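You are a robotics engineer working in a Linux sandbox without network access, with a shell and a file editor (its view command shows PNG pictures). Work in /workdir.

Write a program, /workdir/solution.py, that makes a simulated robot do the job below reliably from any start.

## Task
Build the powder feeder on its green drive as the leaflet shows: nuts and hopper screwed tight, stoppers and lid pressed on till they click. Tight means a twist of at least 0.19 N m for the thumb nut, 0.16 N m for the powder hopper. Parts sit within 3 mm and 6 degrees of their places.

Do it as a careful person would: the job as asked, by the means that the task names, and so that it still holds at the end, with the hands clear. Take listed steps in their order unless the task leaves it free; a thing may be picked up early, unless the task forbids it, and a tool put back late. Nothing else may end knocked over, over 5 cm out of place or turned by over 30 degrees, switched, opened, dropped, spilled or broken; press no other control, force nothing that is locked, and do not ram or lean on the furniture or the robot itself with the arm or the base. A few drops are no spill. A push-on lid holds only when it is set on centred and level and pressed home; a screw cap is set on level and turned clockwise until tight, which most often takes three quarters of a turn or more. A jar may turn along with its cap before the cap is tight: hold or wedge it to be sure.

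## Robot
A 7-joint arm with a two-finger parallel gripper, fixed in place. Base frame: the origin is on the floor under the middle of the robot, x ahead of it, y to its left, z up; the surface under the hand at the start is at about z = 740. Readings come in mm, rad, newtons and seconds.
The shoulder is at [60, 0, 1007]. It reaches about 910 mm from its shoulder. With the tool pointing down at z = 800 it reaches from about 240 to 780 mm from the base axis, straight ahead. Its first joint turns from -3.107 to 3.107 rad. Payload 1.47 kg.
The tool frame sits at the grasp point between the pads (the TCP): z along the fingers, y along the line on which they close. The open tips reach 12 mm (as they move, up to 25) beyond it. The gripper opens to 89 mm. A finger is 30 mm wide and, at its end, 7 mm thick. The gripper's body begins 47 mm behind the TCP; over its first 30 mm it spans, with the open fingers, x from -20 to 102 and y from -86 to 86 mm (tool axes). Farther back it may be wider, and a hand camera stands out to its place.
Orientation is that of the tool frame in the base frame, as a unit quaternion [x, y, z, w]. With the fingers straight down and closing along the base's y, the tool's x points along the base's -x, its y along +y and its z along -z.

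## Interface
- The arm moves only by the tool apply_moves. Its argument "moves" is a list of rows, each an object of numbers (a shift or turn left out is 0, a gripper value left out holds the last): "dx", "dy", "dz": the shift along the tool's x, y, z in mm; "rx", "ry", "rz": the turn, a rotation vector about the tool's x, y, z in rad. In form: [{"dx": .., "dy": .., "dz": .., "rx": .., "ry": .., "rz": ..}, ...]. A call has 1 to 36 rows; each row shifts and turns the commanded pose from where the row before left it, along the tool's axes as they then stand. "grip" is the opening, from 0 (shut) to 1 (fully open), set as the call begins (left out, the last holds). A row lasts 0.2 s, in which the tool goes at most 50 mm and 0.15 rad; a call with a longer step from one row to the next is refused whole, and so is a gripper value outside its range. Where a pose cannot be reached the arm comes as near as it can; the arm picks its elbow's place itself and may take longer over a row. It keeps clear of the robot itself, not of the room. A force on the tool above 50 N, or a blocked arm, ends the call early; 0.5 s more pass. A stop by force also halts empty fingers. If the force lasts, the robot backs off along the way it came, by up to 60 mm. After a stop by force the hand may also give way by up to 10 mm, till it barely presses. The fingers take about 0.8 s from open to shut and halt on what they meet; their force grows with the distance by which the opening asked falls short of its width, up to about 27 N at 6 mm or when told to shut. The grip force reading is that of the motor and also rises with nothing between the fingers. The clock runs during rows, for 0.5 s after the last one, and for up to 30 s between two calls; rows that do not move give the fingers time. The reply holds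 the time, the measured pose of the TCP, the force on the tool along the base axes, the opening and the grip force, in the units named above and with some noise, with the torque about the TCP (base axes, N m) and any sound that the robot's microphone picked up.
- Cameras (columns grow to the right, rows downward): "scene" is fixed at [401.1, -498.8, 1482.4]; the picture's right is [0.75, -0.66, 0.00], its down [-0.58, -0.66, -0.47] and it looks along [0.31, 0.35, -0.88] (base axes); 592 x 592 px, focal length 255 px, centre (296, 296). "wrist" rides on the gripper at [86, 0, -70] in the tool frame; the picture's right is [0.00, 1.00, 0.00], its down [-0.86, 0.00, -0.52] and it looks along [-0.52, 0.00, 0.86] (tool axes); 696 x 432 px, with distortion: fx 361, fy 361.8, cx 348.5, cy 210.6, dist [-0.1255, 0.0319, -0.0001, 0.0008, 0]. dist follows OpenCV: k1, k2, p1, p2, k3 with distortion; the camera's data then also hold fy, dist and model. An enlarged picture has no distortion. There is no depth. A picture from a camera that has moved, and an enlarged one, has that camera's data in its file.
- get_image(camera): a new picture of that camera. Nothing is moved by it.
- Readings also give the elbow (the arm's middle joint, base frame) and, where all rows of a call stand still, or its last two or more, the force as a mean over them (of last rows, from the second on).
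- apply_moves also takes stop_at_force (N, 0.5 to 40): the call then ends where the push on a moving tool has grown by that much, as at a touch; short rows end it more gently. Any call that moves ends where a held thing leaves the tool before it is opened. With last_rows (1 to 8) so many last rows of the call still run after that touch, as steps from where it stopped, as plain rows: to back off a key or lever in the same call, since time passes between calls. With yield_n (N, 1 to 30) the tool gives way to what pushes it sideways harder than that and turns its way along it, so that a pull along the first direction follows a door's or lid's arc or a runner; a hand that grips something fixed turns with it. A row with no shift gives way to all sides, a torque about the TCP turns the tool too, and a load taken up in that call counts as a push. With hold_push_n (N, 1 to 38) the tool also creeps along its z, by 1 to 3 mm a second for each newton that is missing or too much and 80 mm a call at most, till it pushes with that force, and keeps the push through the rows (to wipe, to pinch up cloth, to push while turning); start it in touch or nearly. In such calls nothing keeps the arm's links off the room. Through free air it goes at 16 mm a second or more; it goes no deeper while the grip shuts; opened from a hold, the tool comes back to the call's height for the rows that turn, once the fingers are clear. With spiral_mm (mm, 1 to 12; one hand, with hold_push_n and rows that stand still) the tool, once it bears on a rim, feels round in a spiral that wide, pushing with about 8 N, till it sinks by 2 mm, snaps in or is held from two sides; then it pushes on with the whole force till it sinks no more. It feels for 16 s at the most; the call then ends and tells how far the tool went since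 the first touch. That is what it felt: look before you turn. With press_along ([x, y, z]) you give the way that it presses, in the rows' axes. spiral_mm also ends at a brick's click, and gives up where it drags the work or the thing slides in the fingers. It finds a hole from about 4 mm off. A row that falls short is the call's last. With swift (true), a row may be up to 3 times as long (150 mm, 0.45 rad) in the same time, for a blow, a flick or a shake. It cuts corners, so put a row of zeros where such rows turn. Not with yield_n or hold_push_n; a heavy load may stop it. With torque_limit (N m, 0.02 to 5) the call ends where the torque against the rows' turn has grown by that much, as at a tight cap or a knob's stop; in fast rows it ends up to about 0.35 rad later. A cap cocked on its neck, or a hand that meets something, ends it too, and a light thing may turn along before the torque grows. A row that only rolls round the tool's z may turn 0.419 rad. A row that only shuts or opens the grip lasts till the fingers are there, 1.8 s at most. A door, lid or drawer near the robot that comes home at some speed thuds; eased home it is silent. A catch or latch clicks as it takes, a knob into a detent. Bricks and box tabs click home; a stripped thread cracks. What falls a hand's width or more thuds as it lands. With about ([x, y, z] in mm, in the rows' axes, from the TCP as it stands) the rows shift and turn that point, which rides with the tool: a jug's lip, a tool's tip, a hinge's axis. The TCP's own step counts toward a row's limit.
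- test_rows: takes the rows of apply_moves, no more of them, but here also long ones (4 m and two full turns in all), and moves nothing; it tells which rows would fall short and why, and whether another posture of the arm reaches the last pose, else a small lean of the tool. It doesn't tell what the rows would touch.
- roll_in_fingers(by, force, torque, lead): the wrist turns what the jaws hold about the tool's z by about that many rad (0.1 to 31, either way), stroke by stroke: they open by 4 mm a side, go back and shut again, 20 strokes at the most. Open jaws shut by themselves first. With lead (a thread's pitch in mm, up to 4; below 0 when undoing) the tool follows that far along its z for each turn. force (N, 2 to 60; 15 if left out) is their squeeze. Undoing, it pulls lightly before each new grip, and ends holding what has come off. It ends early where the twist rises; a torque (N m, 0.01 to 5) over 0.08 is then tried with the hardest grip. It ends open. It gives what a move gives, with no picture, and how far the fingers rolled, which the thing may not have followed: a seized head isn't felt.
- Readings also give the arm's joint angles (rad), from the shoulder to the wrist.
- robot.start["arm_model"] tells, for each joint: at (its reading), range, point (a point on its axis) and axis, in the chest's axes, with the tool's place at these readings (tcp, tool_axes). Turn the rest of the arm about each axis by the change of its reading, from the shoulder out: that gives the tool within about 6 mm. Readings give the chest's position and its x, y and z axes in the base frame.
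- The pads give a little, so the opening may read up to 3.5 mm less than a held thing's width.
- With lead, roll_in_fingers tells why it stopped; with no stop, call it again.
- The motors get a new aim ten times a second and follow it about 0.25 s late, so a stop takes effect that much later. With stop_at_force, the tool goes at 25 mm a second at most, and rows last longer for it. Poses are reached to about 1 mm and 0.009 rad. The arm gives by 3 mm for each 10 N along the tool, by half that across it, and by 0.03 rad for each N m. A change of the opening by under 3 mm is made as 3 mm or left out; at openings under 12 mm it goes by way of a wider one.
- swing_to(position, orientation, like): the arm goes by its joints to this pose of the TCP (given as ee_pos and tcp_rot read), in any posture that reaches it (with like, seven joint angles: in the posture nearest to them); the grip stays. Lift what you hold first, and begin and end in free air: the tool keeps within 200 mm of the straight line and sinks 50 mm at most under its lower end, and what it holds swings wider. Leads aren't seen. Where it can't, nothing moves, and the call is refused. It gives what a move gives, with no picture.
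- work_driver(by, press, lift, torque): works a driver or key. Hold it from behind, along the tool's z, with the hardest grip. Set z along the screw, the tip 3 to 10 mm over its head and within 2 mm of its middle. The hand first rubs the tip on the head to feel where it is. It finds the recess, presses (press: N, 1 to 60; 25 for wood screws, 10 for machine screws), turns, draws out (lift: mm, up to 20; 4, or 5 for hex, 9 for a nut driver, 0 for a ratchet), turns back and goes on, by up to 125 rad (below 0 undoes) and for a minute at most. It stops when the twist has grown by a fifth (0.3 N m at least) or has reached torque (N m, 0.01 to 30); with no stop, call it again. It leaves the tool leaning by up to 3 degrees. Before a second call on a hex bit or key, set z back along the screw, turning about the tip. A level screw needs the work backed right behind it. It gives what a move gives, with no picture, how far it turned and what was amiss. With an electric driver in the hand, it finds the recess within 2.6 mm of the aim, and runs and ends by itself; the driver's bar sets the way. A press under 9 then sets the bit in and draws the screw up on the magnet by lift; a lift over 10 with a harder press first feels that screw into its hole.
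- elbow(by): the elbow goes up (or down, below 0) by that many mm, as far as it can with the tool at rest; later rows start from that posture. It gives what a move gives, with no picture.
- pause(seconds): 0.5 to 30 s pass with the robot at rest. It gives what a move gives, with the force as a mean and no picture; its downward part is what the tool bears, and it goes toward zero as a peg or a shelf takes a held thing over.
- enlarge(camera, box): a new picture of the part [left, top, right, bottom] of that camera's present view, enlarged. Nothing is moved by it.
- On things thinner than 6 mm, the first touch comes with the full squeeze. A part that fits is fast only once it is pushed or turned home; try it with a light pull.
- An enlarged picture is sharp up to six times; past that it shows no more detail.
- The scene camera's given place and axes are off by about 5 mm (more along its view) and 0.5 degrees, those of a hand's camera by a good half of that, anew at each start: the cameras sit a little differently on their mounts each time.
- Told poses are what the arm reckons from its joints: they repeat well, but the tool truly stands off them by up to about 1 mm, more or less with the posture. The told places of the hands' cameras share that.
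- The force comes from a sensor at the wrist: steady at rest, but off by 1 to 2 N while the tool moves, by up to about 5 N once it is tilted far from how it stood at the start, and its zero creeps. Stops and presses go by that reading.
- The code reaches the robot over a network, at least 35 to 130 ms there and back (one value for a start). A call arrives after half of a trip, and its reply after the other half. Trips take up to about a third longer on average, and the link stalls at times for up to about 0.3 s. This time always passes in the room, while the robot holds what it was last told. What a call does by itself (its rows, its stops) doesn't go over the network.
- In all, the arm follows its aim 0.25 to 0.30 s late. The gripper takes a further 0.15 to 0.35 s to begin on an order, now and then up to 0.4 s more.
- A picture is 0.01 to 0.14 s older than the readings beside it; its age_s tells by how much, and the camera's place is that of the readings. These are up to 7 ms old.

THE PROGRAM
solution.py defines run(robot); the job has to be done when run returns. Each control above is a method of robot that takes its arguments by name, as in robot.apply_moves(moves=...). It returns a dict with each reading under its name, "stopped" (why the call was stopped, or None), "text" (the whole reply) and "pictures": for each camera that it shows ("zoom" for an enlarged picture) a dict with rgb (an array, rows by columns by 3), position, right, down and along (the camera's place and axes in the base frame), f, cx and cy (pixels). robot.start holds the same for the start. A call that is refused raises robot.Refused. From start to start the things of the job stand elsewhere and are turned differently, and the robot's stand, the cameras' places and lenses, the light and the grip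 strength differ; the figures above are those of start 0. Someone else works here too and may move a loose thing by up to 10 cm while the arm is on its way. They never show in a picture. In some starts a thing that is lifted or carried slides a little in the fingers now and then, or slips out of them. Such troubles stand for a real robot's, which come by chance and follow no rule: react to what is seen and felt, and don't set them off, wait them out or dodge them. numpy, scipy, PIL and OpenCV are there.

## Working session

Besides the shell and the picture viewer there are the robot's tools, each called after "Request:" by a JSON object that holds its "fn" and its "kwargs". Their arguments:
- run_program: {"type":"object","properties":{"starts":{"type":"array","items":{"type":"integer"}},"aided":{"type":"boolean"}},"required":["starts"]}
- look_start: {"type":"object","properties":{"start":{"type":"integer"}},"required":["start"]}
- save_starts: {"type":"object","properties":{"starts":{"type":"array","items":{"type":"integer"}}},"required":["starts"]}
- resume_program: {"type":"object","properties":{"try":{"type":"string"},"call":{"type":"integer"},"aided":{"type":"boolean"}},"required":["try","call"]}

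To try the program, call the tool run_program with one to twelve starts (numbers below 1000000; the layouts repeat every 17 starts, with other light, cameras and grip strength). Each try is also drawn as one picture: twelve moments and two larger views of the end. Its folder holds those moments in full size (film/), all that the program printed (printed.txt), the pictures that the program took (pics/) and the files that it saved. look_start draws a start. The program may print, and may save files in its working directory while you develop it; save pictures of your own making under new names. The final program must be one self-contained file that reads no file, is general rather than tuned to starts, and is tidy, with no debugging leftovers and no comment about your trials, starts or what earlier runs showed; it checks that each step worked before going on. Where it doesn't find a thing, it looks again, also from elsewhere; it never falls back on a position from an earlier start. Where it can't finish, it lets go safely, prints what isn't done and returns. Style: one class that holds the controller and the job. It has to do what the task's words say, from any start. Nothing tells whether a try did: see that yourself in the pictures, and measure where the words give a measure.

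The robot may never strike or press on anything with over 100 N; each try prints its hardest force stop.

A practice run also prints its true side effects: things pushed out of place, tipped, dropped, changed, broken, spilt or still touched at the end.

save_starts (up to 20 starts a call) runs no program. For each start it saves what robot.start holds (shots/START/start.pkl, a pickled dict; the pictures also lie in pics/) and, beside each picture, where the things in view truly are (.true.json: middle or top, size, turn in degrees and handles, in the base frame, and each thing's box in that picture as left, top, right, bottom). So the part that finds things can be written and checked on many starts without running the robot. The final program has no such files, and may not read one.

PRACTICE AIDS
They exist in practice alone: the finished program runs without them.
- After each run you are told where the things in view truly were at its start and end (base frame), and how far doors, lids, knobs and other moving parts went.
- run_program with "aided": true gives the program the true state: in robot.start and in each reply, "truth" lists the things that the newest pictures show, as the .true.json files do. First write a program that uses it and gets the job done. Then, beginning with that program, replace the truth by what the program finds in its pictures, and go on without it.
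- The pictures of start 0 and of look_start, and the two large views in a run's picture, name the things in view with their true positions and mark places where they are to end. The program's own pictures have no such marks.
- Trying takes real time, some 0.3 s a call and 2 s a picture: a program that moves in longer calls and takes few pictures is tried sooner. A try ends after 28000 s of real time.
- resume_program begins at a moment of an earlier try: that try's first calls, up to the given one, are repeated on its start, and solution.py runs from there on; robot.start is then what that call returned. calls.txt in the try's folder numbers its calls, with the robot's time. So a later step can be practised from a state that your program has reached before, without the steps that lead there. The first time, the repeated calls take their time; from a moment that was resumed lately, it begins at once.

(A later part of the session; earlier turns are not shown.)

Request:
{"fn": "run_program", "kwargs": {"starts": [311,300,304,305,312,313,314,315], "aided": true}}

```text
start 311: the program ran to its end; ended at 1329 s after 536 calls; force stops 0; side effects: none; picture: runs/045_start311/film.png
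truly, at the start (base frame, mm): metering disc middle [751.0, -379.0, 748.0], turned 65.0 degrees; chamber ring middle [705.0, -218.0, 753.0], turned 116.0 degrees; chamber cover middle [531.0, -225.0, 752.0], turned -123.0 degrees; brass washer middle [660.0, 130.0, 771.0], turned 90.0 degrees; spreader shoe middle [608.0, 80.0, 760.0], turned 90.0 degrees; suction shoe middle [608.0, 130.0, 760.0], turned 90.0 degrees; stirrer middle [785.0, 120.0, 795.0], turned 90.0 degrees; thumb nut middle [668.0, 168.0, 770.0], turned 83.0 degrees; thumb nut middle [679.0, 216.0, 770.0], turned 93.0 degrees; gas stopper middle [608.0, 180.0, 768.0], turned 90.0 degrees; outlet stopper middle [608.0, 230.0, 768.0], turned 90.0 degrees; powder hopper middle [634.0, -417.0, 788.0], turned -109.0 degrees; hopper lid middle [764.0, 249.0, 757.0], turned 79.0 degrees
truly, at the end (base frame, mm): chamber ring middle [650.0, -80.0, 793.0], turned 106.0 degrees; chamber cover middle [651.0, -80.0, 818.0], turned -90.0 degrees; brass washer middle [651.0, -141.0, 816.0], turned 59.0 degrees; brass washer middle [651.0, -19.0, 816.0], turned 28.0 degrees; spreader shoe middle [625.0, -63.0, 812.0], turned 20.0 degrees; suction shoe middle [624.0, -97.0, 812.0], turned 80.0 degrees; thumb nut middle [650.0, -141.0, 826.0], turned -98.0 degrees; thumb nut middle [650.0, -19.0, 826.0], turned 49.0 degrees; gas stopper middle [614.0, -22.0, 820.0], turned 81.0 degrees; outlet stopper middle [613.0, -138.0, 820.0], turned 60.0 degrees; powder hopper middle [667.0, -80.0, 864.0], turned -89.0 degrees; hopper lid middle [667.0, -80.0, 921.0], turned 59.0 degrees
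The feeder is built.

start 300: the program ran to its end; ended at 1371 s after 545 calls; force stops 0; side effects: none; picture: runs/045_start300/film.png
truly, at the start (base frame, mm): white thrust washer middle [712.0, 85.0, 771.0], turned 90.0 degrees; metering disc middle [836.0, -381.0, 748.0], turned 75.0 degrees; chamber ring middle [700.0, -270.0, 753.0], turned 65.0 degrees; chamber cover middle [515.0, -224.0, 752.0], turned -95.0 degrees; brass washer middle [660.0, 80.0, 771.0], turned 90.0 degrees; brass washer middle [660.0, 130.0, 771.0], turned 90.0 degrees; spreader shoe middle [608.0, 80.0, 760.0], turned 90.0 degrees; suction shoe middle [608.0, 130.0, 760.0], turned 90.0 degrees; stirrer middle [785.0, 120.0, 795.0], turned 90.0 degrees; thumb nut middle [691.0, 183.0, 770.0], turned 66.0 degrees; thumb nut middle [675.0, 232.0, 770.0], turned 89.0 degrees; gas stopper middle [608.0, 180.0, 768.0], turned 90.0 degrees; outlet stopper middle [608.0, 230.0, 768.0], turned 90.0 degrees; powder hopper middle [636.0, -399.0, 788.0], turned -69.0 degrees; hopper lid middle [774.0, 221.0, 757.0], turned 112.0 degrees
truly, at the end (base frame, mm): chamber cover middle [650.0, -80.0, 818.0], turned -90.0 degrees; brass washer middle [651.0, -141.0, 816.0], turned 58.0 degrees; brass washer middle [651.0, -19.0, 816.0], turned 66.0 degrees; spreader shoe middle [624.0, -63.0, 812.0], turned 20.0 degrees; suction shoe middle [624.0, -98.0, 812.0], turned 80.0 degrees; thumb nut middle [650.0, -19.0, 826.0], turned 15.0 degrees; thumb nut middle [650.0, -141.0, 826.0], turned -88.0 degrees; gas stopper middle [614.0, -22.0, 820.0], turned 81.0 degrees; outlet stopper middle [613.0, -138.0, 820.0], turned 60.0 degrees; powder hopper middle [666.0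, -80.0, 864.0], turned -45.0 degrees; hopper lid middle [666.0, -81.0, 921.0], turned 92.0 degrees
The feeder is built.

start 304: the program ran to its end; ended at 1563 s after 633 calls; force stops 0; side effects: none; picture: runs/045_start304/film.png
truly, at the start (base frame, mm): white thrust washer middle [712.0, 85.0, 771.0], turned 90.0 degrees; metering disc middle [739.0, -430.0, 748.0], turned 73.0 degrees; chamber ring middle [716.0, -293.0, 753.0], turned 116.0 degrees; chamber cover middle [547.0, -252.0, 752.0], turned -82.0 degrees; brass washer middle [660.0, 80.0, 771.0], turned 90.0 degrees; brass washer middle [660.0, 130.0, 771.0], turned 90.0 degrees; spreader shoe middle [608.0, 80.0, 760.0], turned 90.0 degrees; suction shoe middle [608.0, 130.0, 760.0], turned 90.0 degrees; stirrer middle [785.0, 120.0, 795.0], turned 90.0 degrees; thumb nut middle [644.0, 173.0, 770.0], turned 95.0 degrees; thumb nut middle [688.0, 221.0, 770.0], turned 64.0 degrees; gas stopper middle [608.0, 180.0, 768.0], turned 90.0 degrees; outlet stopper middle [608.0, 230.0, 768.0], turned 90.0 degrees; powder hopper middle [510.0, -394.0, 788.0], turned -60.0 degrees; hopper lid middle [778.0, 245.0, 757.0], turned 121.0 degrees
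truly, at the end (base frame, mm): chamber ring middle [650.0, -80.0, 793.0], turned 97.0 degrees; chamber cover middle [650.0, -80.0, 818.0], turned -91.0 degrees; brass washer middle [649.0, -141.0, 816.0], turned 45.0 degrees; brass washer middle [650.0, -19.0, 816.0], turned 35.0 degrees; spreader shoe middle [624.0, -63.0, 812.0], turned 20.0 degrees; suction shoe middle [624.0, -97.0, 812.0], turned 80.0 degrees; thumb nut middle [650.0, -141.0, 826.0], turned -18.0 degrees; thumb nut middle [650.0, -19.0, 826.0], turned -86.0 degrees; gas stopper middle [614.0, -21.0, 820.0], turned 80.0 degrees; outlet stopper middle [612.0, -137.0, 820.0], turned 59.0 degrees; powder hopper middle [666.0, -80.0, 864.0], turned -30.0 degrees; hopper lid middle [666.0, -80.0, 921.0], turned 100.0 degrees
The feeder is built.

start 305: the program ran to its end; ended at 1561 s after 612 calls; force stops 0; side effects: none; picture: runs/045_start305/film.png
truly, at the start (base frame, mm): white thrust washer middle [712.0, 85.0, 771.0], turned 90.0 degrees; metering disc middle [779.0, -374.0, 748.0], turned 88.0 degrees; chamber ring middle [774.0, -209.0, 753.0], turned 62.0 degrees; chamber cover middle [576.0, -273.0, 752.0], turned -61.0 degrees; brass washer middle [660.0, 80.0, 771.0], turned 90.0 degrees; brass washer middle [660.0, 130.0, 771.0], turned 90.0 degrees; spreader shoe middle [608.0, 80.0, 760.0], turned 90.0 degrees; suction shoe middle [608.0, 130.0, 760.0], turned 90.0 degrees; stirrer middle [785.0, 120.0, 795.0], turned 90.0 degrees; thumb nut middle [685.0, 185.0, 770.0], turned 92.0 degrees; thumb nut middle [684.0, 230.0, 770.0], turned 111.0 degrees; gas stopper middle [608.0, 180.0, 768.0], turned 90.0 degrees; outlet stopper middle [608.0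, 230.0, 768.0], turned 90.0 degrees; powder hopper middle [684.0, -438.0, 788.0], turned -80.0 degrees; hopper lid middle [796.0, 198.0, 757.0], turned 74.0 degrees
truly, at the end (base frame, mm): chamber ring middle [651.0, -80.0, 793.0], turned 52.0 degrees; chamber cover middle [650.0, -80.0, 818.0], turned -90.0 degrees; brass washer middle [651.0, -141.0, 816.0], turned 59.0 degrees; brass washer middle [650.0, -19.0, 816.0], turned 65.0 degrees; spreader shoe middle [625.0, -63.0, 812.0], turned 110.0 degrees; suction shoe middle [625.0, -97.0, 812.0], turned 80.0 degrees; thumb nut middle [650.0, -19.0, 826.0], turned 14.0 degrees; thumb nut middle [650.0, -141.0, 826.0], turned -67.0 degrees; gas stopper middle [613.0, -22.0, 820.0], turned 80.0 degrees; outlet stopper middle [613.0, -138.0, 820.0], turned 59.0 degrees; powder hopper middle [666.0, -80.0, 864.0], turned -60.0 degrees; hopper lid middle [666.0, -80.0, 921.0], turned 55.0 degrees
Looking again: the chamber ring slipped out of the fingers.
Looking again: the powder hopper slipped out of the fingers.
The feeder is built.

start 312: the program ran to its end; ended at 1468 s after 583 calls; force stops 0; side effects: none; picture: runs/045_start312/film.png
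truly, at the start (base frame, mm): white thrust washer middle [712.0, 85.0, 771.0], turned 90.0 degrees; metering disc middle [814.0, -388.0, 748.0], turned 126.0 degrees; chamber ring middle [753.0, -201.0, 753.0], turned 90.0 degrees; chamber cover middle [629.0, -287.0, 752.0], turned -94.0 degrees; brass washer middle [660.0, 80.0, 771.0], turned 90.0 degrees; brass washer middle [660.0, 130.0, 771.0], turned 90.0 degrees; spreader shoe middle [608.0, 80.0, 760.0], turned 90.0 degrees; suction shoe middle [608.0, 130.0, 760.0], turned 90.0 degrees; stirrer middle [785.0, 120.0, 795.0], turned 90.0 degrees; thumb nut middle [674.0, 175.0, 770.0], turned 81.0 degrees; thumb nut middle [696.0, 226.0, 770.0], turned 103.0 degrees; gas stopper middle [608.0, 180.0, 768.0], turned 90.0 degrees; outlet stopper middle [608.0, 230.0, 768.0], turned 90.0 degrees; powder hopper middle [664.0, -437.0, 788.0], turned -119.0 degrees; hopper lid middle [792.0, 220.0, 757.0], turned 95.0 degrees
truly, at the end (base frame, mm): chamber cover middle [650.0, -80.0, 818.0], turned -90.0 degrees; brass washer middle [650.0, -141.0, 816.0], turned 56.0 degrees; brass washer middle [651.0, -19.0, 816.0], turned 68.0 degrees; spreader shoe middle [625.0, -63.0, 812.0], turned 20.0 degrees; suction shoe middle [625.0, -97.0, 812.0], turned 80.0 degrees; thumb nut middle [650.0, -141.0, 826.0], turned -102.0 degrees; thumb nut middle [650.0, -19.0, 826.0], turned 55.0 degrees; gas stopper middle [614.0, -21.0, 820.0], turned 80.0 degrees; outlet stopper middle [613.0, -137.0, 820.0], turned 47.0 degrees; powder hopper middle [666.0, -80.0, 864.0], turned -85.0 degrees; hopper lid middle [667.0, -80.0, 922.0], turned 75.0 degrees
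Looking again: the powder hopper slipped out of the fingers.
The feeder is built.

start 313: the program ran to its end; ended at 1281 s after 505 calls; force stops 0; side effects: none; picture: runs/045_start313/film.png
truly, at the start (base frame, mm): white thrust washer middle [712.0, 85.0, 771.0], turned 90.0 degrees; metering disc middle [780.0, -373.0, 748.0], turned 108.0 degrees; chamber ring middle [740.0, -231.0, 753.0], turned 86.0 degrees; chamber cover middle [590.0, -286.0, 752.0], turned -105.0 degrees; brass washer middle [660.0, 80.0, 771.0], turned 90.0 degrees; brass washer middle [660.0, 130.0, 771.0], turned 90.0 degrees; spreader shoe middle [608.0, 80.0, 760.0], turned 90.0 degrees; suction shoe middle [608.0, 130.0, 760.0], turned 90.0 degrees; stirrer middle [785.0, 120.0, 795.0], turned 90.0 degrees; thumb nut middle [649.0, 170.0, 770.0], turned 80.0 degrees; thumb nut middle [694.0, 234.0, 770.0], turned 97.0 degrees; gas stopper middle [608.0, 180.0, 768.0], turned 90.0 degrees; outlet stopper middle [608.0, 230.0, 768.0], turned 90.0 degrees; powder hopper middle [621.0, -439.0, 788.0], turned -97.0 degrees; hopper lid middle [783.0, 260.0, 757.0], turned 83.0 degrees
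truly, at the end (base frame, mm): chamber ring middle [650.0, -79.0, 793.0], turned 86.0 degrees; chamber cover middle [650.0, -80.0, 818.0], turned -90.0 degrees; brass washer middle [651.0, -141.0, 816.0], turned 64.0 degrees; brass washer middle [650.0, -19.0, 816.0], turned 133.0 degrees; spreader shoe middle [625.0, -63.0, 812.0], turned 20.0 degrees; suction shoe middle [624.0, -97.0, 812.0], turned 80.0 degrees; thumb nut middle [650.0, -19.0, 826.0], turned 70.0 degrees; thumb nut middle [650.0, -141.0, 826.0], turned -98.0 degrees; gas stopper middle [614.0, -22.0, 820.0], turned 80.0 degrees; outlet stopper middle [613.0, -138.0, 820.0], turned 59.0 degrees; powder hopper middle [666.0, -81.0, 864.0], turned -66.0 degrees; hopper lid middle [667.0, -80.0, 922.0], turned 63.0 degrees
The feeder is built.

start 314: the program ran to its end; ended at 1358 s after 533 calls; force stops 0; side effects: none; picture: runs/045_start314/film.png
truly, at the start (base frame, mm): white thrust washer middle [712.0, 85.0, 771.0], turned 90.0 degrees; metering disc middle [774.0, -405.0, 748.0], turned 104.0 degrees; chamber ring middle [774.0, -226.0, 753.0], turned 89.0 degrees; chamber cover middle [624.0, -283.0, 752.0], turned -117.0 degrees; brass washer middle [660.0, 80.0, 771.0], turned 90.0 degrees; brass washer middle [660.0, 130.0, 771.0], turned 90.0 degrees; spreader shoe middle [608.0, 80.0, 760.0], turned 90.0 degrees; suction shoe middle [608.0, 130.0, 760.0], turned 90.0 degrees; stirrer middle [785.0, 120.0, 795.0], turned 90.0 degrees; thumb nut middle [701.0, 157.0, 770.0], turned 90.0 degrees; thumb nut middle [660.0, 230.0, 770.0], turned 110.0 degrees; gas stopper middle [608.0, 180.0, 768.0], turned 90.0 degrees; outlet stopper middle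 [608.0, 230.0, 768.0], turned 90.0 degrees; powder hopper middle [630.0, -431.0, 788.0], turned -93.0 degrees; hopper lid middle [831.0, 248.0, 757.0], turned 97.0 degrees
truly, at the end (base frame, mm): chamber cover middle [650.0, -80.0, 818.0], turned -90.0 degrees; brass washer middle [650.0, -141.0, 816.0], turned 62.0 degrees; brass washer middle [651.0, -19.0, 816.0], turned 69.0 degrees; spreader shoe middle [624.0, -63.0, 812.0], turned 90.0 degrees; suction shoe middle [625.0, -97.0, 812.0], turned 81.0 degrees; thumb nut middle [650.0, -19.0, 826.0], turned 80.0 degrees; thumb nut middle [650.0, -141.0, 826.0], turned -83.0 degrees; gas stopper middle [613.0, -22.0, 820.0], turned 80.0 degrees; outlet stopper middle [613.0, -138.0, 820.0], turned 60.0 degrees; powder hopper middle [666.0, -80.0, 864.0], turned -61.0 degrees; hopper lid middle [666.0, -80.0, 922.0], turned 77.0 degrees
The feeder is built.

start 315: the program ran to its end; ended at 1334 s after 550 calls; force stops 0; side effects: none; picture: runs/045_start315/film.png
truly, at the start (base frame, mm): white thrust washer middle [712.0, 85.0, 771.0], turned 90.0 degrees; metering disc middle [749.0, -380.0, 748.0], turned 90.0 degrees; chamber ring middle [681.0, -243.0, 753.0], turned 100.0 degrees; chamber cover middle [522.0, -182.0, 752.0], turned -62.0 degrees; brass washer middle [660.0, 80.0, 771.0], turned 90.0 degrees; brass washer middle [660.0, 130.0, 771.0], turned 90.0 degrees; spreader shoe middle [608.0, 80.0, 760.0], turned 90.0 degrees; suction shoe middle [608.0, 130.0, 760.0], turned 90.0 degrees; stirrer middle [785.0, 120.0, 795.0], turned 90.0 degrees; thumb nut middle [660.0, 180.0, 770.0], turned 90.0 degrees; thumb nut middle [703.0, 229.0, 770.0],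 turned 86.0 degrees; gas stopper middle [608.0, 180.0, 768.0], turned 90.0 degrees; outlet stopper middle [608.0, 230.0, 768.0], turned 90.0 degrees; powder hopper middle [581.0, -440.0, 788.0], turned -107.0 degrees; hopper lid middle [793.0, 251.0, 757.0], turned 90.0 degrees
truly, at the end (base frame, mm): chamber ring middle [651.0, -80.0, 793.0], turned 101.0 degrees; chamber cover middle [650.0, -80.0, 818.0], turned -90.0 degrees; brass washer middle [651.0, -141.0, 816.0], turned 58.0 degrees; brass washer middle [650.0, -19.0, 816.0], turned 63.0 degrees; spreader shoe middle [625.0, -62.0, 812.0], turned 10.0 degrees; suction shoe middle [624.0, -96.0, 812.0], turned 80.0 degrees; thumb nut middle [650.0, -19.0, 826.0], turned 51.0 degrees; thumb nut middle [650.0, -141.0, 826.0], turned -95.0 degrees; gas stopper middle [614.0, -22.0, 820.0], turned 80.0 degrees; outlet stopper middle [613.0, -138.0, 820.0], turned 59.0 degrees; powder hopper middle [666.0, -80.0, 864.0], turned -77.0 degrees; hopper lid middle [666.0, -80.0, 921.0], turned 70.0 degrees
The feeder is built.
```

```bash
cd /workdir; ls runs | tail -30
```

```text
034_start300
034_start301
034_start302
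034_start303
034_start304
034_start305
034_start306
034_start307
034_start308
034_start309
034_start310
034_start311
035_start306
036_start311
037_start311
038_start311
039_start311
040_start300
041_start300
042_start300
043_start311
044_start300
045_start300
045_start304
045_start305
045_start311
045_start312
045_start313
045_start314
045_start315
```

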